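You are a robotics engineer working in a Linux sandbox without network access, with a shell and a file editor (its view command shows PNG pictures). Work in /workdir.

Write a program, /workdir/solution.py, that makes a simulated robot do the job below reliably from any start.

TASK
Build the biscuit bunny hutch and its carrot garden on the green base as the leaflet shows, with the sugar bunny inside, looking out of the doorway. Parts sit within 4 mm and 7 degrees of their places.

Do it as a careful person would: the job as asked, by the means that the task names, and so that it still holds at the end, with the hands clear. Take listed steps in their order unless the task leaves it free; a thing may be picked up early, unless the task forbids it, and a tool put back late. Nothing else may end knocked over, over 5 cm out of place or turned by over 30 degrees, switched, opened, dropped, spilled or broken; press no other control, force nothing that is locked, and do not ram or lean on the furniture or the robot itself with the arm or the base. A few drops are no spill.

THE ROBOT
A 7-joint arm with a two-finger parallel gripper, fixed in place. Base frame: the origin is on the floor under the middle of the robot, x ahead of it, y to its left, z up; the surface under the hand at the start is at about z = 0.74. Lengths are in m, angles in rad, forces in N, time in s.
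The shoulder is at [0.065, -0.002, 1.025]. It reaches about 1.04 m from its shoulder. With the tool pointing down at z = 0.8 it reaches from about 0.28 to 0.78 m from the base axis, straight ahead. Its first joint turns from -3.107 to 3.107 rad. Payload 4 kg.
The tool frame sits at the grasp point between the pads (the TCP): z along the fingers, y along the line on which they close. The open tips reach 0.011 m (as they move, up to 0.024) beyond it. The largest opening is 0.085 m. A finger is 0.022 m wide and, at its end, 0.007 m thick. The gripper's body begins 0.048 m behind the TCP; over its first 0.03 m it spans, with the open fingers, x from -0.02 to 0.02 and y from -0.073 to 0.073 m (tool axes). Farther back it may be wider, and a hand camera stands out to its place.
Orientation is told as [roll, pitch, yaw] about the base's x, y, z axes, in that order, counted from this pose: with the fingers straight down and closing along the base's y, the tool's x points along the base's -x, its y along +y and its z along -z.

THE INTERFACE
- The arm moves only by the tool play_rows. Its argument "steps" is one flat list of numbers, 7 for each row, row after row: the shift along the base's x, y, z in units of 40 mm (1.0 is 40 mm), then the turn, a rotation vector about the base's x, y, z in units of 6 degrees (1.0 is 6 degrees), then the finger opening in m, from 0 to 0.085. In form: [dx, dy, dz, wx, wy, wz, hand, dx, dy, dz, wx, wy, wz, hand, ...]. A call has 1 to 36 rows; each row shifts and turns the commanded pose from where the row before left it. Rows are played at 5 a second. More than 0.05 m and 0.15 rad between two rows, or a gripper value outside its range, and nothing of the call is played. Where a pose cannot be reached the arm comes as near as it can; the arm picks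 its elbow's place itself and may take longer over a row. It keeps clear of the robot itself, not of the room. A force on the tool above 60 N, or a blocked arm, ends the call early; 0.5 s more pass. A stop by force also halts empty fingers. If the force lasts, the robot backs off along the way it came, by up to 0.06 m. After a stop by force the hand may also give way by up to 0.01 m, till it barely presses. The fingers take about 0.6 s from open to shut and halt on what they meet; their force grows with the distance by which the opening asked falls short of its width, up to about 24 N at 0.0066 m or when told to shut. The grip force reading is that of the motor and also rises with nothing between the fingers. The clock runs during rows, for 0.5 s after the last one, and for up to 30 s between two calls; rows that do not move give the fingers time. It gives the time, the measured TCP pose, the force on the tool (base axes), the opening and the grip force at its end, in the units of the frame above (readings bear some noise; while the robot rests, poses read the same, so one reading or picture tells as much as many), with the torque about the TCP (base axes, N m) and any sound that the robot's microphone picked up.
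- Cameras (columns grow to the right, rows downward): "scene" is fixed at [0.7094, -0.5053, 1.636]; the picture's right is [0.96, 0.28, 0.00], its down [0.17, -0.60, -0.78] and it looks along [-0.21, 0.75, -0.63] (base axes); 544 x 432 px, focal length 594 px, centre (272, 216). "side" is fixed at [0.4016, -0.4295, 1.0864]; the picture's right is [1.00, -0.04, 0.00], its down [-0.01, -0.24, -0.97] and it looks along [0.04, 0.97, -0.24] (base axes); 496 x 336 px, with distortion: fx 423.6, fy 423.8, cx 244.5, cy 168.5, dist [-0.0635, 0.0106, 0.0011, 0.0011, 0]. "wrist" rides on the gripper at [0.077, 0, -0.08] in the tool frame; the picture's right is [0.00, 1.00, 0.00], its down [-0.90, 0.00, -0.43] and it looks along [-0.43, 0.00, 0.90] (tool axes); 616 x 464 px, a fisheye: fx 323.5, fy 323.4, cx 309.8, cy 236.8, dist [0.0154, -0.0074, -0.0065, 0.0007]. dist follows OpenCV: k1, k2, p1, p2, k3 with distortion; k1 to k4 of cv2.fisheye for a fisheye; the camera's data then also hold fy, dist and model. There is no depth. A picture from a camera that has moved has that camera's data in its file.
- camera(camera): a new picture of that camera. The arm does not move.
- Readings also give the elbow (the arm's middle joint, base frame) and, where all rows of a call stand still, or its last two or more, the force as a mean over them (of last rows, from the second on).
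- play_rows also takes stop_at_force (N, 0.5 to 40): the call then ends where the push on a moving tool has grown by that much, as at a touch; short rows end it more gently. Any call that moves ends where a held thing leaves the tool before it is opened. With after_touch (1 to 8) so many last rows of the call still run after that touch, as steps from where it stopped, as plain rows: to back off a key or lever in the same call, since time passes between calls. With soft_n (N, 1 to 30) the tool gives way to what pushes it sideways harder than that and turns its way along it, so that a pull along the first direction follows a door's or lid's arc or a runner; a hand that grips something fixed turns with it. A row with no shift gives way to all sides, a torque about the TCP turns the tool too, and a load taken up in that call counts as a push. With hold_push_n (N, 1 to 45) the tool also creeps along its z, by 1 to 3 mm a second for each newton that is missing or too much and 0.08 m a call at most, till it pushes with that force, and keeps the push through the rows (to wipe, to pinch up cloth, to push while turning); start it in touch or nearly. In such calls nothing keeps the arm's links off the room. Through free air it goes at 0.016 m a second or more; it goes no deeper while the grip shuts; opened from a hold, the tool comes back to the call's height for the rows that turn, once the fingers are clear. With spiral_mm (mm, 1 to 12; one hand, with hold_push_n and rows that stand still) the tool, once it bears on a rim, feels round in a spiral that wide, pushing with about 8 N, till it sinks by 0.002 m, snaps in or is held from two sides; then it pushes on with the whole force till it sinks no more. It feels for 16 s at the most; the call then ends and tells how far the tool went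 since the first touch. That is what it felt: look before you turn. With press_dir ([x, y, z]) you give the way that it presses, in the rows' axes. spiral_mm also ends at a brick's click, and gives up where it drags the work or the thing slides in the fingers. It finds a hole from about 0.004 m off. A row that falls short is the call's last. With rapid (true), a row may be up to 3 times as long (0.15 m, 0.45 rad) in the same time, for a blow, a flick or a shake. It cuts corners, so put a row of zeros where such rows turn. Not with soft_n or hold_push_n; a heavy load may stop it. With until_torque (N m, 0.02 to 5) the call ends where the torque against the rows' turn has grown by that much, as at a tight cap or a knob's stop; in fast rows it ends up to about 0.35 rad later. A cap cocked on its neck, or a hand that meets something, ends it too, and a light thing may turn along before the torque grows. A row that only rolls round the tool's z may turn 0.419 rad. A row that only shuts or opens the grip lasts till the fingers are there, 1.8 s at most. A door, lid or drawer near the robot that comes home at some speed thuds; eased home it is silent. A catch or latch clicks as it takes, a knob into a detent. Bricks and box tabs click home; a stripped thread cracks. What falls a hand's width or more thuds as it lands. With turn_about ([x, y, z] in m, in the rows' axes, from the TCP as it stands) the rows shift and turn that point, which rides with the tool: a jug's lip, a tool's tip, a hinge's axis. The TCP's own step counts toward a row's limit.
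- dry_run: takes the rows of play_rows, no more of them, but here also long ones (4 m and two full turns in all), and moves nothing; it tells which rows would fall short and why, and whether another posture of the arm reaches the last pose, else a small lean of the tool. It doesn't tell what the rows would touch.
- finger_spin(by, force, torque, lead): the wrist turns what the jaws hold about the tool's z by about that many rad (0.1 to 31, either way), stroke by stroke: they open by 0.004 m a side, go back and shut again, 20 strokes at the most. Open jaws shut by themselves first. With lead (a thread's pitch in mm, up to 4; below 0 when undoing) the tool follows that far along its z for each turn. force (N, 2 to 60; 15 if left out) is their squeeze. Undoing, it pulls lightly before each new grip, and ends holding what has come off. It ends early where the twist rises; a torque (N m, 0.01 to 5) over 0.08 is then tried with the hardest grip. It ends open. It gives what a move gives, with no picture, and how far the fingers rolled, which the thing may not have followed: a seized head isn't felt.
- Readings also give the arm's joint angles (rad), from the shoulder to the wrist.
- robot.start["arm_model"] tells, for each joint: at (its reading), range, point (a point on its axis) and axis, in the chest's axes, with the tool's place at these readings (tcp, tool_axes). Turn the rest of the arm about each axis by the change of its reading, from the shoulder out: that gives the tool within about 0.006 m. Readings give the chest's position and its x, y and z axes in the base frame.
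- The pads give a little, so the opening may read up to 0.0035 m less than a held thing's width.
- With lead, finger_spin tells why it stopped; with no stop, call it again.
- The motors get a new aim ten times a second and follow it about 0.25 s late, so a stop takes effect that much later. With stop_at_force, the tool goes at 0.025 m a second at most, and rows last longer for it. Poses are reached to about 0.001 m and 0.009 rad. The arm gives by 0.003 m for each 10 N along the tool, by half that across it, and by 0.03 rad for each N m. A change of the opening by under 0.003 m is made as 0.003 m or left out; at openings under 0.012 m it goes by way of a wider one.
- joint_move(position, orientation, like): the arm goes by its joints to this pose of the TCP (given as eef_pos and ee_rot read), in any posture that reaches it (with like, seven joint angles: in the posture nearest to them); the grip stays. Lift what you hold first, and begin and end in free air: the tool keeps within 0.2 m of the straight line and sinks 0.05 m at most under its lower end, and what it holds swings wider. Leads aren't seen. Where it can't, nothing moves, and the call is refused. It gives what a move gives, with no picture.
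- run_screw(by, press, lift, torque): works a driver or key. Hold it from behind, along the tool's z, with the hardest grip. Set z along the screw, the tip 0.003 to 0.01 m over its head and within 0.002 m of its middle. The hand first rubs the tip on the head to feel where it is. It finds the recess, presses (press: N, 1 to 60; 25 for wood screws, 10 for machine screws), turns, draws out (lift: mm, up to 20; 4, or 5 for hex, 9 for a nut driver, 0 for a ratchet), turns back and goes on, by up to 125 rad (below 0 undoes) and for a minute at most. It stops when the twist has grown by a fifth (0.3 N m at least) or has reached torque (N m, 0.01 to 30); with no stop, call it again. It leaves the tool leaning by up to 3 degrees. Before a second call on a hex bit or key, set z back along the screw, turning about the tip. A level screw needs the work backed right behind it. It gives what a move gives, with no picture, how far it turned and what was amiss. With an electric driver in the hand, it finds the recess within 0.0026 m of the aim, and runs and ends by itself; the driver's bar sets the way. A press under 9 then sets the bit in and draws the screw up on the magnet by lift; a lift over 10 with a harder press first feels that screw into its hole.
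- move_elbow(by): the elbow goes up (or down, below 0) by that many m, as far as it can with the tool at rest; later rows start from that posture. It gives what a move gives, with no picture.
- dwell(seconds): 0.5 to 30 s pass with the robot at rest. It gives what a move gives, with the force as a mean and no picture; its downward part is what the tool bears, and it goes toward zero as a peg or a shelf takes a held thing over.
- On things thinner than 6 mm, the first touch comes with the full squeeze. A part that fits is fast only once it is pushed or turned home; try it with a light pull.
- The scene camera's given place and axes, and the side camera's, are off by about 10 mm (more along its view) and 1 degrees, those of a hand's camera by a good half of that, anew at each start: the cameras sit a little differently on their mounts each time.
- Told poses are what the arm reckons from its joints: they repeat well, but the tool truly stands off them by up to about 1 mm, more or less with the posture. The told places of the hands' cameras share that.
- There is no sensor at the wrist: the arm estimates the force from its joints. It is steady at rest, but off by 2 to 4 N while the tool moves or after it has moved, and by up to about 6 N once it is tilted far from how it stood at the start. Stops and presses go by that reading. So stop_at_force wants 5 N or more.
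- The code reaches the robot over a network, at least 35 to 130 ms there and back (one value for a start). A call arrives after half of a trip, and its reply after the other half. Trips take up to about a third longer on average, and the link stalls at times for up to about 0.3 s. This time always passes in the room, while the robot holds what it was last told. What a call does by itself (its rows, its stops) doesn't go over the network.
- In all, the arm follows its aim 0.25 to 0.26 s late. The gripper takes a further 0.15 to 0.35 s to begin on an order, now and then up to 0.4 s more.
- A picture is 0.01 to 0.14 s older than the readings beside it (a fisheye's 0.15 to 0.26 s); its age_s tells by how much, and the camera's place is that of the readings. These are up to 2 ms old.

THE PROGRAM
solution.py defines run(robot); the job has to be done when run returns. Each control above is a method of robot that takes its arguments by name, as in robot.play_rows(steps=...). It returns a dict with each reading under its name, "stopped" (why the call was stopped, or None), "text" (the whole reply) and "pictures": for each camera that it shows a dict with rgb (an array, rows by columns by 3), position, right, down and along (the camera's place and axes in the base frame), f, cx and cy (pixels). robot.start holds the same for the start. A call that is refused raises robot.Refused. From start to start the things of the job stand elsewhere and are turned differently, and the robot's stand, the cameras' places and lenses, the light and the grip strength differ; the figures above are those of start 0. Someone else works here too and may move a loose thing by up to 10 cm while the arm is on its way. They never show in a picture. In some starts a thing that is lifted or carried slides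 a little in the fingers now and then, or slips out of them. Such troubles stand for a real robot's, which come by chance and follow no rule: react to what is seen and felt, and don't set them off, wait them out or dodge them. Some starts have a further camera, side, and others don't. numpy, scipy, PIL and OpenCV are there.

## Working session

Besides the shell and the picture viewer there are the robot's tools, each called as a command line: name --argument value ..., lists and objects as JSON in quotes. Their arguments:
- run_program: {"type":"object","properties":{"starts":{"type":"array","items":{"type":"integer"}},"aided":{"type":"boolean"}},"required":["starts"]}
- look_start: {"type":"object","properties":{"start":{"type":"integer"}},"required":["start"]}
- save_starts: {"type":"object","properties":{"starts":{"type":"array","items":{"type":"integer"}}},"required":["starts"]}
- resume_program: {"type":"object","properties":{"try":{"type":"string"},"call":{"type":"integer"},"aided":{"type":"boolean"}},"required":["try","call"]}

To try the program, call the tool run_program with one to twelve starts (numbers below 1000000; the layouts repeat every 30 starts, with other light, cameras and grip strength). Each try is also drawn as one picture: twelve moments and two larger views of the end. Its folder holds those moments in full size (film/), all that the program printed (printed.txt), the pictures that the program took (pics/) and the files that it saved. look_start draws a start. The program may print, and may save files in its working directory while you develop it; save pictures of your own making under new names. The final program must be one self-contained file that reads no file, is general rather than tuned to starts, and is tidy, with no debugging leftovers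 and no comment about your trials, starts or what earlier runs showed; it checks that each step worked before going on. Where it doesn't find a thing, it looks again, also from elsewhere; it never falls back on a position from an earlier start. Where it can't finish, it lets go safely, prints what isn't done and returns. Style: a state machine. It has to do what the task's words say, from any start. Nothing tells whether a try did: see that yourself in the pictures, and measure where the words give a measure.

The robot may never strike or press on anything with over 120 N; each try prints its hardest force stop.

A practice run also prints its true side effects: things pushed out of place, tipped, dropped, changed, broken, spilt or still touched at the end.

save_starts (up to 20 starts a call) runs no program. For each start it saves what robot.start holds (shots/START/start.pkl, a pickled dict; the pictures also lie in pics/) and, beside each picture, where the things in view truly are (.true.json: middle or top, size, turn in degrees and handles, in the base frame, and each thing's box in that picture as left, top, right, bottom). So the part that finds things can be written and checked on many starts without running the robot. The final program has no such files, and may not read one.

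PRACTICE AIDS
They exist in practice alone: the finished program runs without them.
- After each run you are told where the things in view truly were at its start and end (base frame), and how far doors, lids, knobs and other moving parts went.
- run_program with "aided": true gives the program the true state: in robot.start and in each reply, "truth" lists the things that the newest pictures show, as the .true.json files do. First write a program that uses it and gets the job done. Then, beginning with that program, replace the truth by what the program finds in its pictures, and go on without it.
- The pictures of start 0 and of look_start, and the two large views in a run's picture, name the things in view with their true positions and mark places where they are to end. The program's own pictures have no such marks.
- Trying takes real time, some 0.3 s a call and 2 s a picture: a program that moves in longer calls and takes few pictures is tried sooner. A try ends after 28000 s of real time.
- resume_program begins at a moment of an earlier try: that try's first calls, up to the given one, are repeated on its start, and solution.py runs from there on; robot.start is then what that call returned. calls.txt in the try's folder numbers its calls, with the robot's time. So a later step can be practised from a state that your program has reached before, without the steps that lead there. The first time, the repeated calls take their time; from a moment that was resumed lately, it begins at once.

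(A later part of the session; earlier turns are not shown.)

run_program --starts '[100,101,102,103,104,105,106,107,108,109]' --aided true

```text
start 100: the program ran to its end; ended at 30 s after 24 calls; force stops 0; side effects: none; picture: runs/011_start100/film.png
truly, at the start (base frame, m): garden base middle [0.446, 0.463, 0.748], turned -48.0 degrees; window gable middle [0.269, 0.666, 0.792], turned -32.0 degrees; doorway gable middle [0.243, 0.624, 0.792], turned -32.0 degrees; biscuit wall middle [0.216, 0.581, 0.774], turned -32.0 degrees; biscuit wall middle [0.19, 0.539, 0.774], turned -32.0 degrees; sugar fence middle [0.627, 0.327, 0.763], turned -47.0 degrees; sugar fence middle [0.599, 0.301, 0.763], turned -47.0 degrees; sugar fence middle [0.572, 0.275, 0.763], turned -47.0 degrees; marzipan carrot middle [0.412, 0.285, 0.768], turned 37.0 degrees; marzipan carrot middle [0.523, 0.103, 0.763], turned -131.0 degrees; marzipan carrot middle [0.297, 0.286, 0.763], turned 64.0 degrees; marzipan carrot middle [0.43, 0.226, 0.763], turned 161.0 degrees; biscuit roof middle [0.258, 0.442, 0.757], turned -45.0 degrees; biscuit roof middle [0.318, 0.382, 0.757], turned -45.0 degrees; wafer roll middle [0.366, 0.334, 0.751], turned -45.0 degrees; sugar bunny middle [0.406, 0.189, 0.765], turned -113.0 degrees
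truly, at the end (base frame, m): garden base middle [0.446, 0.463, 0.748], turned -48.0 degrees; window gable middle [0.269, 0.666, 0.792], turned -32.0 degrees; doorway gable middle [0.243, 0.624, 0.792], turned -32.0 degrees; biscuit wall middle [0.216, 0.581, 0.774], turned -32.0 degrees; biscuit wall middle [0.19, 0.539, 0.774], turned -32.0 degrees; sugar fence middle [0.627, 0.327, 0.763], turned -47.0 degrees; sugar fence middle [0.599, 0.301, 0.763], turned -47.0 degrees; sugar fence middle [0.572, 0.275, 0.763], turned -47.0 degrees; marzipan carrot middle [0.412, 0.285, 0.768], turned 37.0 degrees; marzipan carrot middle [0.523, 0.103, 0.763], turned -131.0 degrees; marzipan carrot middle [0.297, 0.286, 0.763], turned 64.0 degrees; marzipan carrot middle [0.43, 0.226, 0.763], turned 161.0 degrees; biscuit roof middle [0.258, 0.442, 0.757], turned -45.0 degrees; biscuit roof middle [0.318, 0.382, 0.757], turned -45.0 degrees; wafer roll middle [0.366, 0.334, 0.751], turned -45.0 degrees; sugar bunny middle [0.406, 0.189, 0.765], turned -113.0 degrees

start 101: the program ran to its end; ended at 29 s after 24 calls; force stops 0; side effects: none; picture: runs/011_start101/film.png
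truly, at the start (base frame, m): garden base middle [0.347, 0.56, 0.748], turned -48.0 degrees; window gable middle [0.168, 0.688, 0.792], turned -69.0 degrees; doorway gable middle [0.121, 0.67, 0.792], turned -69.0 degrees; biscuit wall middle [0.075, 0.652, 0.774], turned -69.0 degrees; biscuit wall middle [0.028, 0.634, 0.774], turned -69.0 degrees; sugar fence middle [0.549, 0.423, 0.763], turned -45.0 degrees; sugar fence middle [0.522, 0.396, 0.763], turned -45.0 degrees; sugar fence middle [0.495, 0.369, 0.763], turned -45.0 degrees; marzipan carrot middle [0.349, 0.308, 0.763], turned -138.0 degrees; marzipan carrot middle [0.421, 0.219, 0.763], turned -62.0 degrees; marzipan carrot middle [0.606, 0.35, 0.763], turned 120.0 degrees; marzipan carrot middle [0.388, 0.292, 0.763], turned 153.0 degrees; biscuit roof middle [0.161, 0.511, 0.757], turned 121.0 degrees; biscuit roof middle [0.247, 0.453, 0.757], turned -45.0 degrees; wafer roll middle [0.295, 0.405, 0.751], turned -45.0 degrees; sugar bunny middle [0.529, 0.227, 0.765], turned -129.0 degrees
truly, at the end (base frame, m): garden base middle [0.347, 0.56, 0.748], turned -48.0 degrees; window gable middle [0.168, 0.688, 0.792], turned -69.0 degrees; doorway gable middle [0.121, 0.67, 0.792], turned -69.0 degrees; biscuit wall middle [0.075, 0.652, 0.774], turned -69.0 degrees; biscuit wall middle [0.028, 0.634, 0.774], turned -69.0 degrees; sugar fence middle [0.549, 0.423, 0.763], turned -45.0 degrees; sugar fence middle [0.522, 0.396, 0.763], turned -45.0 degrees; sugar fence middle [0.495, 0.369, 0.763], turned -45.0 degrees; marzipan carrot middle [0.349, 0.308, 0.763], turned -138.0 degrees; marzipan carrot middle [0.421, 0.219, 0.763], turned -62.0 degrees; marzipan carrot middle [0.606, 0.35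, 0.763], turned 120.0 degrees; marzipan carrot middle [0.388, 0.292, 0.763], turned 153.0 degrees; biscuit roof middle [0.161, 0.511, 0.757], turned 121.0 degrees; biscuit roof middle [0.247, 0.453, 0.757], turned -45.0 degrees; wafer roll middle [0.295, 0.405, 0.751], turned -45.0 degrees; sugar bunny middle [0.529, 0.227, 0.765], turned -129.0 degrees

start 102: the program ran to its end; ended at 31 s after 24 calls; force stops 0; side effects: none; picture: runs/011_start102/film.png
truly, at the start (base frame, m): garden base middle [0.454, 0.528, 0.748], turned -45.0 degrees; window gable middle [0.299, 0.684, 0.792], turned -45.0 degrees; doorway gable middle [0.263, 0.649, 0.792], turned -45.0 degrees; biscuit wall middle [0.227, 0.614, 0.774], turned -45.0 degrees; biscuit wall middle [0.192, 0.579, 0.774], turned -45.0 degrees; sugar fence middle [0.661, 0.378, 0.763], turned -45.0 degrees; sugar fence middle [0.634, 0.351, 0.763], turned -45.0 degrees; sugar fence middle [0.607, 0.325, 0.763], turned -45.0 degrees; marzipan carrot middle [0.519, 0.373, 0.763], turned -81.0 degrees; marzipan carrot middle [0.552, 0.187, 0.763], turned 32.0 degrees; marzipan carrot middle [0.749, 0.395, 0.763], turned -79.0 degrees; marzipan carrot middle [0.715, 0.252, 0.763], turned -59.0 degrees; biscuit roof middle [0.284, 0.463, 0.757], turned -41.0 degrees; biscuit roof middle [0.348, 0.407, 0.757], turned -41.0 degrees; wafer roll middle [0.395, 0.329, 0.751], turned -30.0 degrees; sugar bunny middle [0.476, 0.336, 0.77], turned 65.0 degrees
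truly, at the end (base frame, m): garden base middle [0.454, 0.528, 0.748], turned -45.0 degrees; window gable middle [0.299, 0.684, 0.792], turned -45.0 degrees; doorway gable middle [0.263, 0.649, 0.792], turned -45.0 degrees; biscuit wall middle [0.227, 0.614, 0.774], turned -45.0 degrees; biscuit wall middle [0.192, 0.579, 0.774], turned -45.0 degrees; sugar fence middle [0.661, 0.378, 0.763], turned -45.0 degrees; sugar fence middle [0.634, 0.351, 0.763], turned -45.0 degrees; sugar fence middle [0.607, 0.325, 0.763], turned -45.0 degrees; marzipan carrot middle [0.519, 0.373, 0.763], turned -81.0 degrees; marzipan carrot middle [0.552, 0.187, 0.763], turned 32.0 degrees; marzipan carrot middle [0.749, 0.395, 0.763], turned -79.0 degrees; marzipan carrot middle [0.715, 0.252, 0.763], turned -59.0 degrees; biscuit roof middle [0.284, 0.463, 0.757], turned -41.0 degrees; biscuit roof middle [0.348, 0.407, 0.757], turned -41.0 degrees; wafer roll middle [0.395, 0.329, 0.751], turned -30.0 degrees; sugar bunny middle [0.476, 0.336, 0.77], turned 65.0 degrees

start 103: the program ran to its end; ended at 30 s after 24 calls; force stops 0; side effects: none; picture: runs/011_start103/film.png
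truly, at the start (base frame, m): garden base middle [0.4, 0.513, 0.748], turned -45.0 degrees; window gable middle [0.248, 0.714, 0.792], turned -42.0 degrees; doorway gable middle [0.215, 0.676, 0.792], turned -42.0 degrees; biscuit wall middle [0.182, 0.639, 0.774], turned -42.0 degrees; biscuit wall middle [0.148, 0.602, 0.774], turned -42.0 degrees; sugar fence middle [0.59, 0.378, 0.763], turned -45.0 degrees; sugar fence middle [0.564, 0.351, 0.763], turned -45.0 degrees; sugar fence middle [0.537, 0.325, 0.763], turned -45.0 degrees; marzipan carrot middle [0.475, 0.359, 0.763], turned -40.0 degrees; marzipan carrot middle [0.534, 0.178, 0.763], turned -20.0 degrees; marzipan carrot middle [0.415, 0.218, 0.763], turned 109.0 degrees; marzipan carrot middle [0.696, 0.331, 0.763], turned -96.0 degrees; biscuit roof middle [0.144, 0.481, 0.755], turned 53.0 degrees; biscuit roof middle [0.283, 0.417, 0.757], turned -45.0 degrees; wafer roll middle [0.235, 0.516, 0.751], turned -102.0 degrees; sugar bunny middle [0.385, 0.252, 0.765], turned 168.0 degrees
truly, at the end (base frame, m): garden base middle [0.4, 0.513, 0.748], turned -45.0 degrees; window gable middle [0.248, 0.714, 0.792], turned -42.0 degrees; doorway gable middle [0.215, 0.676, 0.792], turned -42.0 degrees; biscuit wall middle [0.182, 0.639, 0.774], turned -42.0 degrees; biscuit wall middle [0.148, 0.602, 0.774], turned -42.0 degrees; sugar fence middle [0.59, 0.378, 0.763], turned -45.0 degrees; sugar fence middle [0.564, 0.351, 0.763], turned -45.0 degrees; sugar fence middle [0.537, 0.325, 0.763], turned -45.0 degrees; marzipan carrot middle [0.475, 0.359, 0.763], turned -40.0 degrees; marzipan carrot middle [0.534, 0.178, 0.763], turned -20.0 degrees; marzipan carrot middle [0.415, 0.218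, 0.763], turned 109.0 degrees; marzipan carrot middle [0.696, 0.331, 0.763], turned -96.0 degrees; biscuit roof middle [0.144, 0.481, 0.755], turned 53.0 degrees; biscuit roof middle [0.283, 0.417, 0.757], turned -45.0 degrees; wafer roll middle [0.235, 0.516, 0.751], turned -102.0 degrees; sugar bunny middle [0.385, 0.252, 0.765], turned 168.0 degrees

start 104: the program ran to its end; ended at 30 s after 24 calls; force stops 0; side effects: none; picture: runs/011_start104/film.png
truly, at the start (base frame, m): garden base middle [0.435, 0.477, 0.748], turned -45.0 degrees; window gable middle [0.258, 0.636, 0.792], turned -44.0 degrees; doorway gable middle [0.223, 0.6, 0.792], turned -44.0 degrees; biscuit wall middle [0.188, 0.565, 0.774], turned -44.0 degrees; biscuit wall middle [0.154, 0.529, 0.774], turned -44.0 degrees; sugar fence middle [0.613, 0.362, 0.763], turned -42.0 degrees; sugar fence middle [0.587, 0.334, 0.763], turned -42.0 degrees; sugar fence middle [0.562, 0.306, 0.763], turned -42.0 degrees; marzipan carrot middle [0.361, 0.243, 0.763], turned -79.0 degrees; marzipan carrot middle [0.464, 0.152, 0.763], turned -127.0 degrees; marzipan carrot middle [0.703, 0.231, 0.763], turned 96.0 degrees; marzipan carrot middle [0.691, 0.278, 0.763], turned 179.0 degrees; biscuit roof middle [0.233, 0.435, 0.757], turned -26.0 degrees; biscuit roof middle [0.318, 0.382, 0.757], turned -45.0 degrees; wafer roll middle [0.407, 0.33, 0.751], turned 133.0 degrees; sugar bunny middle [0.417, 0.216, 0.765], turned -115.0 degrees
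truly, at the end (base frame, m): garden base middle [0.435, 0.477, 0.748], turned -45.0 degrees; window gable middle [0.258, 0.636, 0.792], turned -44.0 degrees; doorway gable middle [0.223, 0.6, 0.792], turned -44.0 degrees; biscuit wall middle [0.188, 0.565, 0.774], turned -44.0 degrees; biscuit wall middle [0.154, 0.529, 0.774], turned -44.0 degrees; sugar fence middle [0.613, 0.362, 0.763], turned -42.0 degrees; sugar fence middle [0.587, 0.334, 0.763], turned -42.0 degrees; sugar fence middle [0.562, 0.306, 0.763], turned -42.0 degrees; marzipan carrot middle [0.361, 0.243, 0.763], turned -79.0 degrees; marzipan carrot middle [0.464, 0.152, 0.763], turned -127.0 degrees; marzipan carrot middle [0.703, 0.231, 0.763], turned 96.0 degrees; marzipan carrot middle [0.691, 0.278, 0.763], turned 179.0 degrees; biscuit roof middle [0.233, 0.435, 0.757], turned -26.0 degrees; biscuit roof middle [0.318, 0.382, 0.757], turned -45.0 degrees; wafer roll middle [0.407, 0.33, 0.751], turned 133.0 degrees; sugar bunny middle [0.417, 0.216, 0.765], turned -115.0 degrees

start 105: the program ran to its end; ended at 29 s after 24 calls; force stops 0; side effects: none; picture: runs/011_start105/film.png
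truly, at the start (base frame, m): garden base middle [0.386, 0.444, 0.748], turned -46.0 degrees; window gable middle [0.227, 0.655, 0.792], turned -43.0 degrees; doorway gable middle [0.192, 0.618, 0.792], turned -43.0 degrees; biscuit wall middle [0.158, 0.582, 0.774], turned -43.0 degrees; biscuit wall middle [0.124, 0.545, 0.774], turned -43.0 degrees; sugar fence middle [0.59, 0.308, 0.763], turned -45.0 degrees; sugar fence middle [0.564, 0.281, 0.763], turned -45.0 degrees; sugar fence middle [0.537, 0.254, 0.763], turned -45.0 degrees; marzipan carrot middle [0.617, 0.198, 0.763], turned -123.0 degrees; marzipan carrot middle [0.37, 0.197, 0.763], turned 116.0 degrees; marzipan carrot middle [0.45, 0.282, 0.763], turned 30.0 degrees; marzipan carrot middle [0.436, 0.107, 0.763], turned -87.0 degrees; biscuit roof middle [0.209, 0.416, 0.757], turned -43.0 degrees; biscuit roof middle [0.272, 0.358, 0.757], turned -43.0 degrees; wafer roll middle [0.535, 0.082, 0.746], turned 58.0 degrees; sugar bunny middle [0.284, 0.285, 0.77], turned -172.0 degrees
truly, at the end (base frame, m): garden base middle [0.386, 0.444, 0.748], turned -46.0 degrees; window gable middle [0.227, 0.655, 0.792], turned -43.0 degrees; doorway gable middle [0.192, 0.618, 0.792], turned -43.0 degrees; biscuit wall middle [0.158, 0.582, 0.774], turned -43.0 degrees; biscuit wall middle [0.124, 0.545, 0.774], turned -43.0 degrees; sugar fence middle [0.59, 0.308, 0.763], turned -45.0 degrees; sugar fence middle [0.564, 0.281, 0.763], turned -45.0 degrees; sugar fence middle [0.537, 0.254, 0.763], turned -45.0 degrees; marzipan carrot middle [0.617, 0.198, 0.763], turned -123.0 degrees; marzipan carrot middle [0.37, 0.197, 0.763], turned 116.0 degrees; marzipan carrot middle [0.45, 0.282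, 0.763], turned 30.0 degrees; marzipan carrot middle [0.436, 0.107, 0.763], turned -87.0 degrees; biscuit roof middle [0.209, 0.416, 0.757], turned -43.0 degrees; biscuit roof middle [0.272, 0.358, 0.757], turned -43.0 degrees; wafer roll middle [0.535, 0.082, 0.746], turned 58.0 degrees; sugar bunny middle [0.284, 0.285, 0.77], turned -172.0 degrees

start 106: the program ran to its end; ended at 29 s after 24 calls; force stops 0; side effects: none; picture: runs/011_start106/film.png
truly, at the start (base frame, m): garden base middle [0.542, 0.514, 0.748], turned -46.0 degrees; window gable middle [0.327, 0.704, 0.792], turned -22.0 degrees; doorway gable middle [0.308, 0.658, 0.792], turned -22.0 degrees; biscuit wall middle [0.289, 0.612, 0.774], turned -22.0 degrees; biscuit wall middle [0.27, 0.565, 0.774], turned -22.0 degrees; sugar fence middle [0.717, 0.378, 0.763], turned -45.0 degrees; sugar fence middle [0.69, 0.351, 0.763], turned -45.0 degrees; sugar fence middle [0.663, 0.324, 0.763], turned -45.0 degrees; marzipan carrot middle [0.561, 0.201, 0.763], turned 159.0 degrees; marzipan carrot middle [0.732, 0.158, 0.763], turned -81.0 degrees; marzipan carrot middle [0.802, 0.371, 0.763], turned 39.0 degrees; marzipan carrot middle [0.77, 0.273, 0.763], turned -78.0 degrees; biscuit roof middle [0.363, 0.489, 0.757], turned -44.0 degrees; biscuit roof middle [0.424, 0.43, 0.757], turned -44.0 degrees; wafer roll middle [0.346, 0.397, 0.746], turned -131.0 degrees; sugar bunny middle [0.46, 0.279, 0.765], turned -178.0 degrees
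truly, at the end (base frame, m): garden base middle [0.542, 0.514, 0.748], turned -46.0 degrees; window gable middle [0.327, 0.704, 0.792], turned -22.0 degrees; doorway gable middle [0.308, 0.658, 0.792], turned -22.0 degrees; biscuit wall middle [0.289, 0.612, 0.774], turned -22.0 degrees; biscuit wall middle [0.27, 0.565, 0.774], turned -22.0 degrees; sugar fence middle [0.717, 0.378, 0.763], turned -45.0 degrees; sugar fence middle [0.69, 0.351, 0.763], turned -45.0 degrees; sugar fence middle [0.663, 0.324, 0.763], turned -45.0 degrees; marzipan carrot middle [0.561, 0.201, 0.763], turned 159.0 degrees; marzipan carrot middle [0.732, 0.158, 0.763], turned -81.0 degrees; marzipan carrot middle [0.802, 0.371, 0.763], turned 39.0 degrees; marzipan carrot middle [0.77, 0.273, 0.763], turned -78.0 degrees; biscuit roof middle [0.363, 0.489, 0.757], turned -44.0 degrees; biscuit roof middle [0.424, 0.43, 0.757], turned -44.0 degrees; wafer roll middle [0.346, 0.397, 0.746], turned -131.0 degrees; sugar bunny middle [0.46, 0.279, 0.765], turned -178.0 degrees

start 107: the program ran to its end; ended at 30 s after 24 calls; force stops 0; side effects: none; picture: runs/011_start107/film.png
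truly, at the start (base frame, m): garden base middle [0.47, 0.513, 0.748], turned -45.0 degrees; window gable middle [0.303, 0.715, 0.792], turned -43.0 degrees; doorway gable middle [0.269, 0.678, 0.792], turned -43.0 degrees; biscuit wall middle [0.235, 0.641, 0.774], turned -43.0 degrees; biscuit wall middle [0.201, 0.605, 0.774], turned -43.0 degrees; sugar fence middle [0.658, 0.372, 0.763], turned -17.0 degrees; sugar fence middle [0.646, 0.336, 0.763], turned -17.0 degrees; sugar fence middle [0.635, 0.299, 0.763], turned -17.0 degrees; marzipan carrot middle [0.34, 0.341, 0.763], turned 32.0 degrees; marzipan carrot middle [0.472, 0.371, 0.768], turned 127.0 degrees; marzipan carrot middle [0.374, 0.351, 0.768], turned -143.0 degrees; marzipan carrot middle [0.516, 0.173, 0.763], turned 41.0 degrees; biscuit roof middle [0.289, 0.394, 0.755], turned -135.0 degrees; biscuit roof middle [0.407, 0.414, 0.757], turned 35.0 degrees; wafer roll middle [0.421, 0.296, 0.751], turned 39.0 degrees; sugar bunny middle [0.151, 0.561, 0.765], turned 180.0 degrees
truly, at the end (base frame, m): garden base middle [0.47, 0.513, 0.748], turned -45.0 degrees; window gable middle [0.303, 0.715, 0.792], turned -43.0 degrees; doorway gable middle [0.269, 0.678, 0.792], turned -43.0 degrees; biscuit wall middle [0.235, 0.641, 0.774], turned -43.0 degrees; biscuit wall middle [0.201, 0.605, 0.774], turned -43.0 degrees; sugar fence middle [0.658, 0.372, 0.763], turned -17.0 degrees; sugar fence middle [0.646, 0.336, 0.763], turned -17.0 degrees; sugar fence middle [0.635, 0.299, 0.763], turned -17.0 degrees; marzipan carrot middle [0.34, 0.341, 0.763], turned 32.0 degrees; marzipan carrot middle [0.472, 0.371, 0.768], turned 127.0 degrees; marzipan carrot middle [0.374, 0.351,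 0.768], turned -143.0 degrees; marzipan carrot middle [0.516, 0.173, 0.763], turned 41.0 degrees; biscuit roof middle [0.289, 0.394, 0.755], turned -135.0 degrees; biscuit roof middle [0.407, 0.414, 0.757], turned 35.0 degrees; wafer roll middle [0.421, 0.296, 0.751], turned 39.0 degrees; sugar bunny middle [0.151, 0.561, 0.765], turned 180.0 degrees

start 108: the program ran to its end; ended at 30 s after 24 calls; force stops 0; side effects: none; picture: runs/011_start108/film.png
truly, at the start (base frame, m): garden base middle [0.358, 0.548, 0.748], turned -43.0 degrees; window gable middle [0.159, 0.732, 0.792], turned -22.0 degrees; doorway gable middle [0.14, 0.686, 0.792], turned -22.0 degrees; biscuit wall middle [0.12, 0.639, 0.774], turned -22.0 degrees; biscuit wall middle [0.101, 0.593, 0.774], turned -22.0 degrees; sugar fence middle [0.555, 0.414, 0.763], turned -45.0 degrees; sugar fence middle [0.528, 0.387, 0.763], turned -45.0 degrees; sugar fence middle [0.501, 0.36, 0.763], turned -45.0 degrees; marzipan carrot middle [0.582, 0.319, 0.763], turned 124.0 degrees; marzipan carrot middle [0.269, 0.315, 0.763], turned -121.0 degrees; marzipan carrot middle [0.629, 0.42, 0.763], turned 65.0 degrees; marzipan carrot middle [0.47, 0.428, 0.763], turned 139.0 degrees; biscuit roof middle [0.187, 0.513, 0.757], turned -45.0 degrees; biscuit roof middle [0.247, 0.453, 0.757], turned -45.0 degrees; wafer roll middle [0.295, 0.405, 0.751], turned -45.0 degrees; sugar bunny middle [0.432, 0.214, 0.765], turned 41.0 degrees
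truly, at the end (base frame, m): garden base middle [0.358, 0.548, 0.748], turned -43.0 degrees; window gable middle [0.159, 0.732, 0.792], turned -22.0 degrees; doorway gable middle [0.14, 0.686, 0.792], turned -22.0 degrees; biscuit wall middle [0.12, 0.639, 0.774], turned -22.0 degrees; biscuit wall middle [0.101, 0.593, 0.774], turned -22.0 degrees; sugar fence middle [0.555, 0.414, 0.763], turned -45.0 degrees; sugar fence middle [0.528, 0.387, 0.763], turned -45.0 degrees; sugar fence middle [0.501, 0.36, 0.763], turned -45.0 degrees; marzipan carrot middle [0.582, 0.319, 0.763], turned 124.0 degrees; marzipan carrot middle [0.269, 0.315, 0.763], turned -121.0 degrees; marzipan carrot middle [0.629, 0.42, 0.763], turned 65.0 degrees; marzipan carrot middle [0.47, 0.428, 0.763], turned 139.0 degrees; biscuit roof middle [0.187, 0.513, 0.757], turned -45.0 degrees; biscuit roof middle [0.247, 0.453, 0.757], turned -45.0 degrees; wafer roll middle [0.295, 0.405, 0.751], turned -45.0 degrees; sugar bunny middle [0.432, 0.214, 0.765], turned 41.0 degrees

start 109: the program ran to its end; ended at 32 s after 24 calls; force stops 0; side effects: none; picture: runs/011_start109/film.png
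truly, at the start (base frame, m): garden base middle [0.364, 0.619, 0.748], turned -45.0 degrees; window gable middle [0.162, 0.749, 0.792], turned -45.0 degrees; doorway gable middle [0.126, 0.713, 0.792], turned -45.0 degrees; biscuit wall middle [0.091, 0.678, 0.774], turned -45.0 degrees; biscuit wall middle [0.056, 0.642, 0.774], turned -45.0 degrees; sugar fence middle [0.555, 0.484, 0.763], turned -45.0 degrees; sugar fence middle [0.528, 0.457, 0.763], turned -45.0 degrees; sugar fence middle [0.501, 0.431, 0.763], turned -45.0 degrees; marzipan carrot middle [0.593, 0.346, 0.763], turned -116.0 degrees; marzipan carrot middle [0.233, 0.43, 0.763], turned 85.0 degrees; marzipan carrot middle [0.343, 0.344, 0.763], turned 85.0 degrees; marzipan carrot middle [0.402, 0.295, 0.763], turned -152.0 degrees; biscuit roof middle [0.194, 0.589, 0.757], turned -46.0 degrees; biscuit roof middle [0.253, 0.528, 0.757], turned -46.0 degrees; wafer roll middle [0.372, 0.478, 0.751], turned 38.0 degrees; sugar bunny middle [0.318, 0.47, 0.77], turned 121.0 degrees
truly, at the end (base frame, m): garden base middle [0.364, 0.619, 0.748], turned -45.0 degrees; window gable middle [0.162, 0.749, 0.792], turned -45.0 degrees; doorway gable middle [0.126, 0.713, 0.792], turned -45.0 degrees; biscuit wall middle [0.091, 0.678, 0.774], turned -45.0 degrees; biscuit wall middle [0.056, 0.642, 0.774], turned -45.0 degrees; sugar fence middle [0.555, 0.484, 0.763], turned -45.0 degrees; sugar fence middle [0.528, 0.457, 0.763], turned -45.0 degrees; sugar fence middle [0.501, 0.431, 0.763], turned -45.0 degrees; marzipan carrot middle [0.593, 0.346, 0.763], turned -116.0 degrees; marzipan carrot middle [0.233, 0.43, 0.763], turned 85.0 degrees; marzipan carrot middle [0.343, 0.344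, 0.763], turned 85.0 degrees; marzipan carrot middle [0.402, 0.295, 0.763], turned -152.0 degrees; biscuit roof middle [0.194, 0.589, 0.757], turned -46.0 degrees; biscuit roof middle [0.253, 0.528, 0.757], turned -46.0 degrees; wafer roll middle [0.372, 0.478, 0.751], turned 38.0 degrees; sugar bunny middle [0.318, 0.47, 0.77], turned 121.0 degrees
```

```bash
cd /workdir && ls -la . src dev && wc -l src/* dev/*.py && cat src/a_geometry.py src/b_models.py
```

```text
.:
total 84
drwxr-xr-x 10 agent agent  4096 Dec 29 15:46 .
drwxr-xr-x 22 root  root   4096 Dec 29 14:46 ..
drwxr-xr-x  2 agent agent  4096 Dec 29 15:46 __pycache__
drwxr-xr-x  2 agent agent  4096 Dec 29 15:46 dev
drwxr-xr-x  2 agent agent  4096 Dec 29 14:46 pics
drwxr-xr-x 25 agent agent  4096 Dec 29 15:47 runs
drwxr-xr-x 40 agent agent  4096 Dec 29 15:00 shots
-rw-r--r--  1 agent agent 40203 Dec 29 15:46 solution.py
drwxr-xr-x  2 agent agent  4096 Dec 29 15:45 src
drwxr-xr-x  3 agent agent  4096 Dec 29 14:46 start0
-rw-r--r--  1 agent agent   272 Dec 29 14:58 tools_truth.py
drwxr-xr-x  2 agent agent  4096 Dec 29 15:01 view

dev:
total 120
drwxr-xr-x  2 agent agent 4096 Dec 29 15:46 .
drwxr-xr-x 10 agent agent 4096 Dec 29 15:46 ..
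-rw-r--r--  1 agent agent 2524 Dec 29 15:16 cal007.pkl
-rw-r--r--  1 agent agent 1778 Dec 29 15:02 camlib.py
-rw-r--r--  1 agent agent 3131 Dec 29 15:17 dv.py
-rw-r--r--  1 agent agent  772 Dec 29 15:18 lay.py
-rw-r--r--  1 agent agent 3661 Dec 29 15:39 models.py
-rw-r--r--  1 agent agent 1171 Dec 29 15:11 rect.py
-rw-r--r--  1 agent agent  551 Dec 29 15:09 sheet.py
-rw-r--r--  1 agent agent  598 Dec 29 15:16 t1.py
-rw-r--r--  1 agent agent 1040 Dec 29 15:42 t10.py
-rw-r--r--  1 agent agent 1558 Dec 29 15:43 t11.py
-rw-r--r--  1 agent agent  801 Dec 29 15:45 t12.py
-rw-r--r--  1 agent agent 1459 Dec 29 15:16 t2.py
-rw-r--r--  1 agent agent  784 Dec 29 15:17 t3.py
-rw-r--r--  1 agent agent  122 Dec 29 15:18 t4.py
-rw-r--r--  1 agent agent  604 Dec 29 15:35 t5.py
-rw-r--r--  1 agent agent  488 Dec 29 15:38 t6.py
-rw-r--r--  1 agent agent  924 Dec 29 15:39 t7.py
-rw-r--r--  1 agent agent 2051 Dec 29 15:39 t8.py
-rw-r--r--  1 agent agent 1380 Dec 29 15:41 t9.py
-rw-r--r--  1 agent agent 1309 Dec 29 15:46 wrap.py
-rw-r--r--  1 agent agent  668 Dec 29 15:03 x1.py
-rw-r--r--  1 agent agent 2077 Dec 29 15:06 x2.py
-rw-r--r--  1 agent agent 1698 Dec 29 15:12 x3.py
-rw-r--r--  1 agent agent 4658 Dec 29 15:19 x4.py
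-rw-r--r--  1 agent agent 1941 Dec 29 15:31 x5.py
-rw-r--r--  1 agent agent  973 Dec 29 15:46 x6.py
-rw-r--r--  1 agent agent 3864 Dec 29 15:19 xlib.py

src:
total 56
drwxr-xr-x  2 agent agent  4096 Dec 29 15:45 .
drwxr-xr-x 10 agent agent  4096 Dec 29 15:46 ..
-rw-r--r--  1 agent agent  9663 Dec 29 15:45 a_geometry.py
-rw-r--r--  1 agent agent  5969 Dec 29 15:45 b_models.py
-rw-r--r--  1 agent agent 14425 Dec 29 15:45 c_vision.py
-rw-r--r--  1 agent agent  2630 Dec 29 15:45 d_search.py
-rw-r--r--  1 agent agent  5234 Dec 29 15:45 f_arm.py
  255 src/a_geometry.py
  122 src/b_models.py
  288 src/c_vision.py
   48 src/d_search.py
  128 src/f_arm.py
   35 dev/camlib.py
   52 dev/dv.py
   13 dev/lay.py
   52 dev/models.py
   17 dev/rect.py
   10 dev/sheet.py
    9 dev/t1.py
   14 dev/t10.py
   15 dev/t11.py
   11 dev/t12.py
   21 dev/t2.py
    9 dev/t3.py
    3 dev/t4.py
    9 dev/t5.py
    7 dev/t6.py
    9 dev/t7.py
   21 dev/t8.py
   24 dev/t9.py
   29 dev/wrap.py
   12 dev/x1.py
   27 dev/x2.py
   22 dev/x3.py
   68 dev/x4.py
   25 dev/x5.py
   14 dev/x6.py
   68 dev/xlib.py
 1437 total
"""Builds the biscuit bunny hutch and its carrot garden.

The parts are known by their shapes. The wrist camera finds them by fitting those shapes to the
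edges in its pictures: on the table, in the fingers and in their places. A small planner picks
grasps and ways that keep the hand clear of everything else, and a state machine takes the
leaflet's steps in order, checking each one before it goes on.
"""
import itertools
from functools import cached_property, lru_cache

import cv2
import numpy as np
from scipy import ndimage
from scipy.spatial import ConvexHull
from scipy.spatial.transform import Rotation

MM = 0.001
DEG = np.pi / 180
UP = np.array([0.0, 0.0, 1.0])


# ---------------------------------------------------------------------------------------------
# Poses: 4 x 4 matrices
# ---------------------------------------------------------------------------------------------

def unit(v):
    v = np.asarray(v, float)
    return v / np.maximum(np.linalg.norm(v, axis=-1, keepdims=True), 1e-12)


def length(v):
    return float(np.linalg.norm(v))


def wrap(angle):
    return (angle + np.pi) % (2 * np.pi) - np.pi


def pose(rotation=np.eye(3), position=(0.0, 0.0, 0.0)):
    T = np.eye(4)
    T[:3, :3], T[:3, 3] = rotation, position
    return T


def shift(x=0.0, y=0.0, z=0.0):
    return pose(position=(x, y, z))


def turn(x=0.0, y=0.0, z=0.0):
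    """The pose that turns by this rotation vector."""
    return pose(cv2.Rodrigues(np.array([x, y, z], float))[0])


def inverse(T):
    return pose(T[:3, :3].T, -T[:3, :3].T @ T[:3, 3])


def carry(T, points):
    return np.asarray(points, float) @ T[:3, :3].T + T[:3, 3]


def rotation_vector(R):
    return Rotation.from_matrix(R[:3, :3]).as_rotvec()


def nudged(T, step):
    """T shifted by step[:3] and turned about its own origin by step[3:], both in its own axes."""
    return T @ shift(*step[:3]) @ turn(*step[3:])


def offset(A, B):
    """The step for which nudged(A, step) is B."""
    D = inverse(A) @ B
    return np.r_[D[:3, 3], rotation_vector(D)]


def turned_about(T, point, vector):
    """T turned by a rotation vector about a point, both in the outer frame."""
    return shift(*point) @ turn(*vector) @ shift(*-np.asarray(point)) @ T


def upright_on(axis):
    """A rotation whose z is the given axis."""
    side = np.cross(UP, axis)
    return turn(*unit(side if length(side) > 1e-9 else (1, 0, 0)) * np.arctan2(length(side), axis[2]))


def heading(T):
    return float(np.arctan2(T[1, 0], T[0, 0]))


def tilt(T):
    return float(np.arccos(np.clip(T[2, 2], -1, 1)))


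# ---------------------------------------------------------------------------------------------
# Shapes: unions of convex solids, with sampled edges
# ---------------------------------------------------------------------------------------------

class Solid:
    """The convex hull of some points, given in mm, and its colour."""

    def __init__(self, points, colour):
        self.hull = ConvexHull(np.asarray(points, float) * MM)
        self.points = self.hull.points[self.hull.vertices]
        self.colour = colour
        planes = self.hull.equations
        planes = planes[np.unique(planes.round(5), axis=0, return_index=True)[1]]
        self.normals, self.levels = planes[:, :3], planes[:, 3]
        self.middle = (self.points.min(0) + self.points.max(0)) / 2
        self.radius = np.linalg.norm(self.points - self.middle, axis=1).max()

    def distance(self, points):
        """Signed distance to the surface; short of the true one off edges and corners."""
        return (points @ self.normals.T + self.levels).max(-1)

    def entry(self, eye, rays):
        """How far each unit ray runs from the eye till it enters the solid; inf if it misses."""
        found = np.full(len(rays), np.inf)
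        to = self.middle - eye
        near = np.flatnonzero(to @ to - (rays @ to) ** 2 < self.radius ** 2)
        if len(near):
            slope = rays[near] @ self.normals.T
            t = -(self.normals @ eye + self.levels) / np.where(np.abs(slope) < 1e-9, 1e-9, slope)
            enter = np.where(slope <= -1e-9, t, -np.inf).max(1)
            leave = np.where(slope > -1e-9, t, np.inf).min(1)
            found[near] = np.where((enter < leave) & (enter > 0), enter, np.inf)
        return found

    def edge_samples(self, spacing):
        """Rows of point, piece of edge, and the normals of the two faces that meet there."""
        hull, rows = self.hull, []
        for face, neighbours in enumerate(hull.neighbors):
            for k, other in enumerate(neighbours):
                normals = hull.equations[[face, other], :3]
                if other > face and normals[0] @ normals[1] < 0.99999:
                    a, b = hull.points[np.delete(hull.simplices[face], k)]
                    n = max(1, round(length(b - a) / spacing))
                    rows += [[a + (b - a) * (i + 0.5) / n, (b - a) / n, *normals] for i in range(n)]
        return np.array(rows)


class Marks:
    """Closed outlines on a level face, between a colour outside them and another within."""

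    def __init__(self, outlines, level, outside, within, spacing):
        rows = []
        for outline in outlines:
            corners = np.c_[np.asarray(outline, float), np.full(len(outline), level)] * MM
            for a, b in zip(corners, np.roll(corners, -1, 0)):
                n = max(1, round(length(b - a) / spacing))
                rows += [[a + (b - a) * (i + 0.5) / n, (b - a) / n] for i in range(n)]
        self.points, self.pieces = np.array(rows).transpose(1, 0, 2)
        self.outside, self.within = outside, within


class Shape:
    """A rigid thing made of convex solids."""

    def __init__(self, solids, marks=None, spacing=2 * MM, creases=True):
        self.solids, self.marks, self.creases, self.spacing = solids, marks, creases, spacing
        self.corners = np.vstack([s.points for s in solids])
        self.low, self.high = self.corners.min(0), self.corners.max(0)
        self.middle = (self.low + self.high) / 2
        self.radius = np.linalg.norm(self.corners - self.middle, axis=1).max()
        self.colours = np.array([s.colour for s in solids], "U8")
        self.planes = np.vstack([np.c_[s.normals, s.levels] for s in solids])
        self.first_planes = np.cumsum([0] + [len(s.levels) for s in solids[:-1]])

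    @cached_property
    def edges(self):
        """Samples of the edges that lie on the outside, and the solid that each belongs to."""
        rows, owners = [], []
        for i, solid in enumerate(self.solids):
            samples = solid.edge_samples(self.spacing)
            for other in self.solids:
                if other is not solid:
                    samples = samples[other.distance(samples[:, 0]) > 0.05 * MM]
            rows.append(samples)
            owners.append(np.full(len(samples), i))
        return (*np.vstack(rows).transpose(1, 0, 2), np.concatenate(owners))

    @cached_property
    def frame(self):
        """Points along all edges: two shapes touch only if those of one enter the other."""
        return np.vstack([self.corners] + [s.edge_samples(self.spacing)[:, 0] for s in self.solids])

    def entry(self, eye, rays):
        """For each ray, how far it runs to the shape and which solid it meets."""
        runs = np.array([s.entry(eye, rays) for s in self.solids])
        return runs.min(0), runs.argmin(0)

    def distance(self, points):
        beyond = self.planes[:, :3] @ points.T + self.planes[:, 3:]
        return np.maximum.reduceat(beyond, self.first_planes).min(0)

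    def gap_to(self, points, most):
        """The distance of the nearest of the points, if it is under a limit."""
        points = points[((points > self.low - most) & (points < self.high + most)).all(1)]
        return min(most, self.distance(points).min()) if len(points) else most


def clearance(bodies, obstacles, most=0.03):
    """The least gap between two groups of things, each thing a shape with its pose."""
    for a, A in bodies:
        middle = carry(A, a.middle)
        for b, B in obstacles:
            local = (middle - B[:3, 3]) @ B[:3, :3]
            if length(local - np.clip(local, b.low, b.high)) - a.radius < most:
                relative = inverse(B) @ A
                most = b.gap_to(carry(relative, a.frame), most)
                most = a.gap_to(carry(inverse(relative), b.frame), most)
                if most < 0:
                    return most
    return most


def rectangle(x, y, width, depth):
    return [(x + i * width / 2, y + j * depth / 2) for i, j in ((-1, -1), (1, -1), (1, 1), (-1, 1))]


def circle(x, y, radius, sides=20):
    angles = (np.arange(sides) + 0.5) * 2 * np.pi / sides
    return np.c_[x + radius * np.cos(angles), y + radius * np.sin(angles)]


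def rounded(width, depth, radius):
    return [(x + np.sign(x) * (width / 2 - radius), y + np.sign(y) * (depth / 2 - radius))
            for x, y in circle(0, 0, radius, 12)]


def box(xs, ys, zs):
    return list(itertools.product(xs, ys, zs))


def slab(outline, bottom, top):
    return [(x, y, z) for x, y in outline for z in (bottom, top)]


def panel(outline, thickness):
    return [(x, y, z) for x, z in outline for y in (-thickness / 2, thickness / 2)]


def lathe(profile, sides=20):
    return [(x, y, z) for radius, z in profile for x, y in circle(0, 0, radius, sides)]


def egg(middle, radii, rings=7, sides=14):
    angles = (np.arange(rings) + 0.5) * np.pi / rings
    return np.array(lathe(zip(np.sin(angles), np.cos(angles)), sides)) * 1.02 * radii + middle


def mirrored(outline):
    """An outline and its mirror image."""
    return [outline, [(-x, z) for x, z in outline]]


# ---------------------------------------------------------------------------------------------
# The kit, what stands around it, and the hand (outlines in mm)
# ---------------------------------------------------------------------------------------------

TABLE = 0.74
SLOPE = 32 * DEG

# name: (log red/green, log blue/green), their spreads, the least brightness
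COLOURS = {
    "green": ((-0.55, -0.68), (0.3, 0.35), 0.1),
    "biscuit": ((0.47, -0.6), (0.17, 0.3), 0.08),
    "orange": ((0.8, -0.9), (0.25, 0.45), 0.08),
    "yellow": ((0.1, -0.8), (0.15, 0.4), 0.1),
    "pink": ((0.4, 0.15), (0.2, 0.2), 0.15),
    "rose": ((0.6, 0.15), (0.35, 0.25), 0.1),
    "blue": ((-0.7, 0.45), (0.45, 0.3), 0.1),
    "wafer": ((0.27, -0.55), (0.13, 0.25), 0.2),
    "cocoa": ((0.35, -0.25), (0.25, 0.35), 0.03),
    "lime": ((-0.3, -0.75), (0.25, 0.4), 0.06),
    "leaf": ((-0.65, -0.6), (0.45, 0.5), 0.04),
    "white": ((0.0, 0.0), (0.2, 0.25), 0.25),
    "wood": ((0.22, -0.35), (0.12, 0.2), 0.1),
}

SLOTS = ([rectangle(-60, y, 90.3, 8.4) for y in (-37, 37)] + [rectangle(x, 0, 8.4, 59.8) for x in (-99, -21)]
         + [rectangle(62, y, 74.4, 8.4) for y in (-50, 50)] + [rectangle(112, 0, 8.4, 74.4)]
         + [circle(x, y, 7, 14) for x in (40, 80) for y in (-19, 19)])
BASE = Shape([Solid(slab(rounded(256, 132, 5), 0, 16), "green")],
             Marks(SLOTS, 16, "green", "hollow", 3 * MM), spacing=4 * MM, creases=False)


def gable_shape(doorway):
    """A gable: the slopes end in hooks that hold the roof."""
    def eave(along, above):
        return along * np.cos(SLOPE) + above * np.sin(SLOPE), 95 - along * np.sin(SLOPE) + above * np.cos(SLOPE)

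    right, left = mirrored([eave(56, 0), eave(56, -8)])
    outlines = [[(0, 95), *right, *left], *mirrored([eave(56, 6), eave(62, 6), (44, 45.5), eave(56, -14)])]
    if doorway:
        outlines += mirrored([(18.5, 0), (44, 0), (44, 62), (18.5, 62)])
        outlines += mirrored([(18.5, 40.5), (15.7, 50.3), (18.5, 62)])
        outlines += mirrored([(15.7, 50.3), (8.7, 56.8), (18.5, 62)])
        outlines += mirrored([(8.7, 56.8), (0, 59), (0, 62), (18.5, 62)])
    else:
        outlines.append(rectangle(0, 31, 88, 62))
    return Shape([Solid(panel(outline, 6), "biscuit") for outline in outlines])


def fence_shape():
    pickets = [[(x - 5.95, 31), (x - 5.95, 32.5), (x, 37.3), (x + 5.95, 32.5), (x + 5.95, 31)]
               for x in (np.arange(6) - 2.5) * 11.9]
    return Shape([Solid(panel(outline, 6.4), "yellow") for outline in [rectangle(0, 16.25, 71.4, 32.5), *pickets]])


def roll_shape():
    cuts = np.r_[-45, np.repeat(np.arange(-36, 37, 12), 2) + np.tile([-1.5, 1.5], 7), 45]
    return Shape([Solid(slab(circle(0, 0, 6.55, 12), *cuts[i:i + 2]), ("wafer", "cocoa")[i % 2])
                  for i in range(15)], spacing=3 * MM)


def bunny_shape():
    """The bunny looks along its -y."""
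    solids = [Solid(lathe([(12, 0), (13, 5.8), (13.3, 11.5), (11.6, 16.2), (9.6, 20.1), (6.3, 24)]), "white"),
              Solid(egg((0, -2.5, 29.6), (9.2, 9.2, 8.3)), "white"),
              Solid(egg((0, 12, 9.3), (3.2, 3.2, 3.2), 4, 8), "white"),
              Solid(egg((0, -11.9, 29), (1.5, 0.5, 1.2), 3, 6), "rose")]
    for x in (-4.3, 4.3):
        eye = carry(turn(-0.3, 0, x / 9), egg((0, 0, 0), (1.3, 0.3, 1.3), 3, 8)) + (x, -10.6, 32.1)
        solids += [Solid(egg((x, -0.3, 43), (3.6, 1.6, 8.4), 6, 8), "white"),
                   Solid(egg((x, -2.1, 43), (1.8, 0.3, 6), 5, 6), "rose"), Solid(eye, "dark")]
    return Shape(solids, creases=False)


WINDOW_GABLE, DOORWAY_GABLE = gable_shape(False), gable_shape(True)
WALL = Shape([Solid(panel(rectangle(0, 29.6, 57.5, 59.2), 6.2), "biscuit")])
FENCE, ROLL, BUNNY = fence_shape(), roll_shape(), bunny_shape()
ROOF = Shape([Solid(slab(rectangle(0, 0, 53.2, 97.2), 0, 6), "biscuit"),
              Solid(slab(rectangle(0, 0, 50.4, 94.4), 5, 7), "pink"),
              Solid(lathe([(7.4, 6), (7.4, 19.2), (5.9, 21.9), (2.5, 23.3)], 16), "lime")], spacing=2.5 * MM)
CARROT = Shape([Solid(lathe([(4, 0), (6.1, 12), (7.4, 27), (6.9, 32.7), (3.7, 34.8)], 16), "orange"),
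                Solid(lathe([(2, 33.8), (5.4, 46), (3.9, 47)], 8), "leaf")], creases=False)

RACKS = [Shape([Solid(slab(rounded(width, depth, 4), 0, height), "white")], spacing=5 * MM)
         for width, depth, height in ((126, 200, 14), (110, 210, 14), (270, 104, 5))]
LEAFLET = Shape([Solid([(x, y, z) for x in (-210, 210) for y, z in ((0, 0), (141, 265), (141, 0))], "white")],
                spacing=8 * MM, creases=False)


def bottle_shape(colour):
    return Shape([Solid(lathe([(17, 0), (17, 60)], 12), colour),
                  Solid(lathe([(17, 60), (17, 72), (6, 102)], 12), "white")], spacing=5 * MM, creases=False)


BOTTLES = [bottle_shape(colour) for colour in ("rose", "blue", "yellow", "green")]

WIDE_OPEN = 0.085
WRIST = Shape([Solid(points, "dark") for points in (
    slab(circle(0, 0, 42, 10), -137, -90), box((-57, -30), (-19, 19), (-123, -79)),
    box((30, 98), (-26, 26), (-119, -82)), box((0, 81), (-46, 46), (-166, -136)),
    slab(circle(0, 0, 48, 10), -360, -137))], spacing=8 * MM)


def tip_reach(gap):
    """How far the finger tips stand beyond the TCP at this opening."""
    return np.sqrt(57.5 ** 2 - (gap / MM / 2 - 5.5) ** 2) * MM - 33.3 * MM


@lru_cache(maxsize=None)
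def _fingers(half):
    tip = tip_reach(2 * half * MM) / MM
    pieces = [box((-11, 11), (half, half + 7), (tip - 38, tip)),
              box((-7.5, 7.5), (half + 7, half + 13.5), (tip - 38, tip - 6)),
              box((-15, 15), (half, half + 32), (tip - 52, tip - 36)) + box((-19, 19), (6, 66 + half / 5), (-85, -60))]
    return Shape([Solid(np.multiply(piece, (1, side, 1)), "dark") for piece in pieces for side in (-1, 1)]
                 + [Solid(box((-20, 20), (-42, 42), (-100, -48)), "dark")], spacing=4 * MM)


def fingers(gap):
    """The gripper at this opening, in the tool's frame."""
    return _fingers(round(gap / MM * 2) / 4)
```

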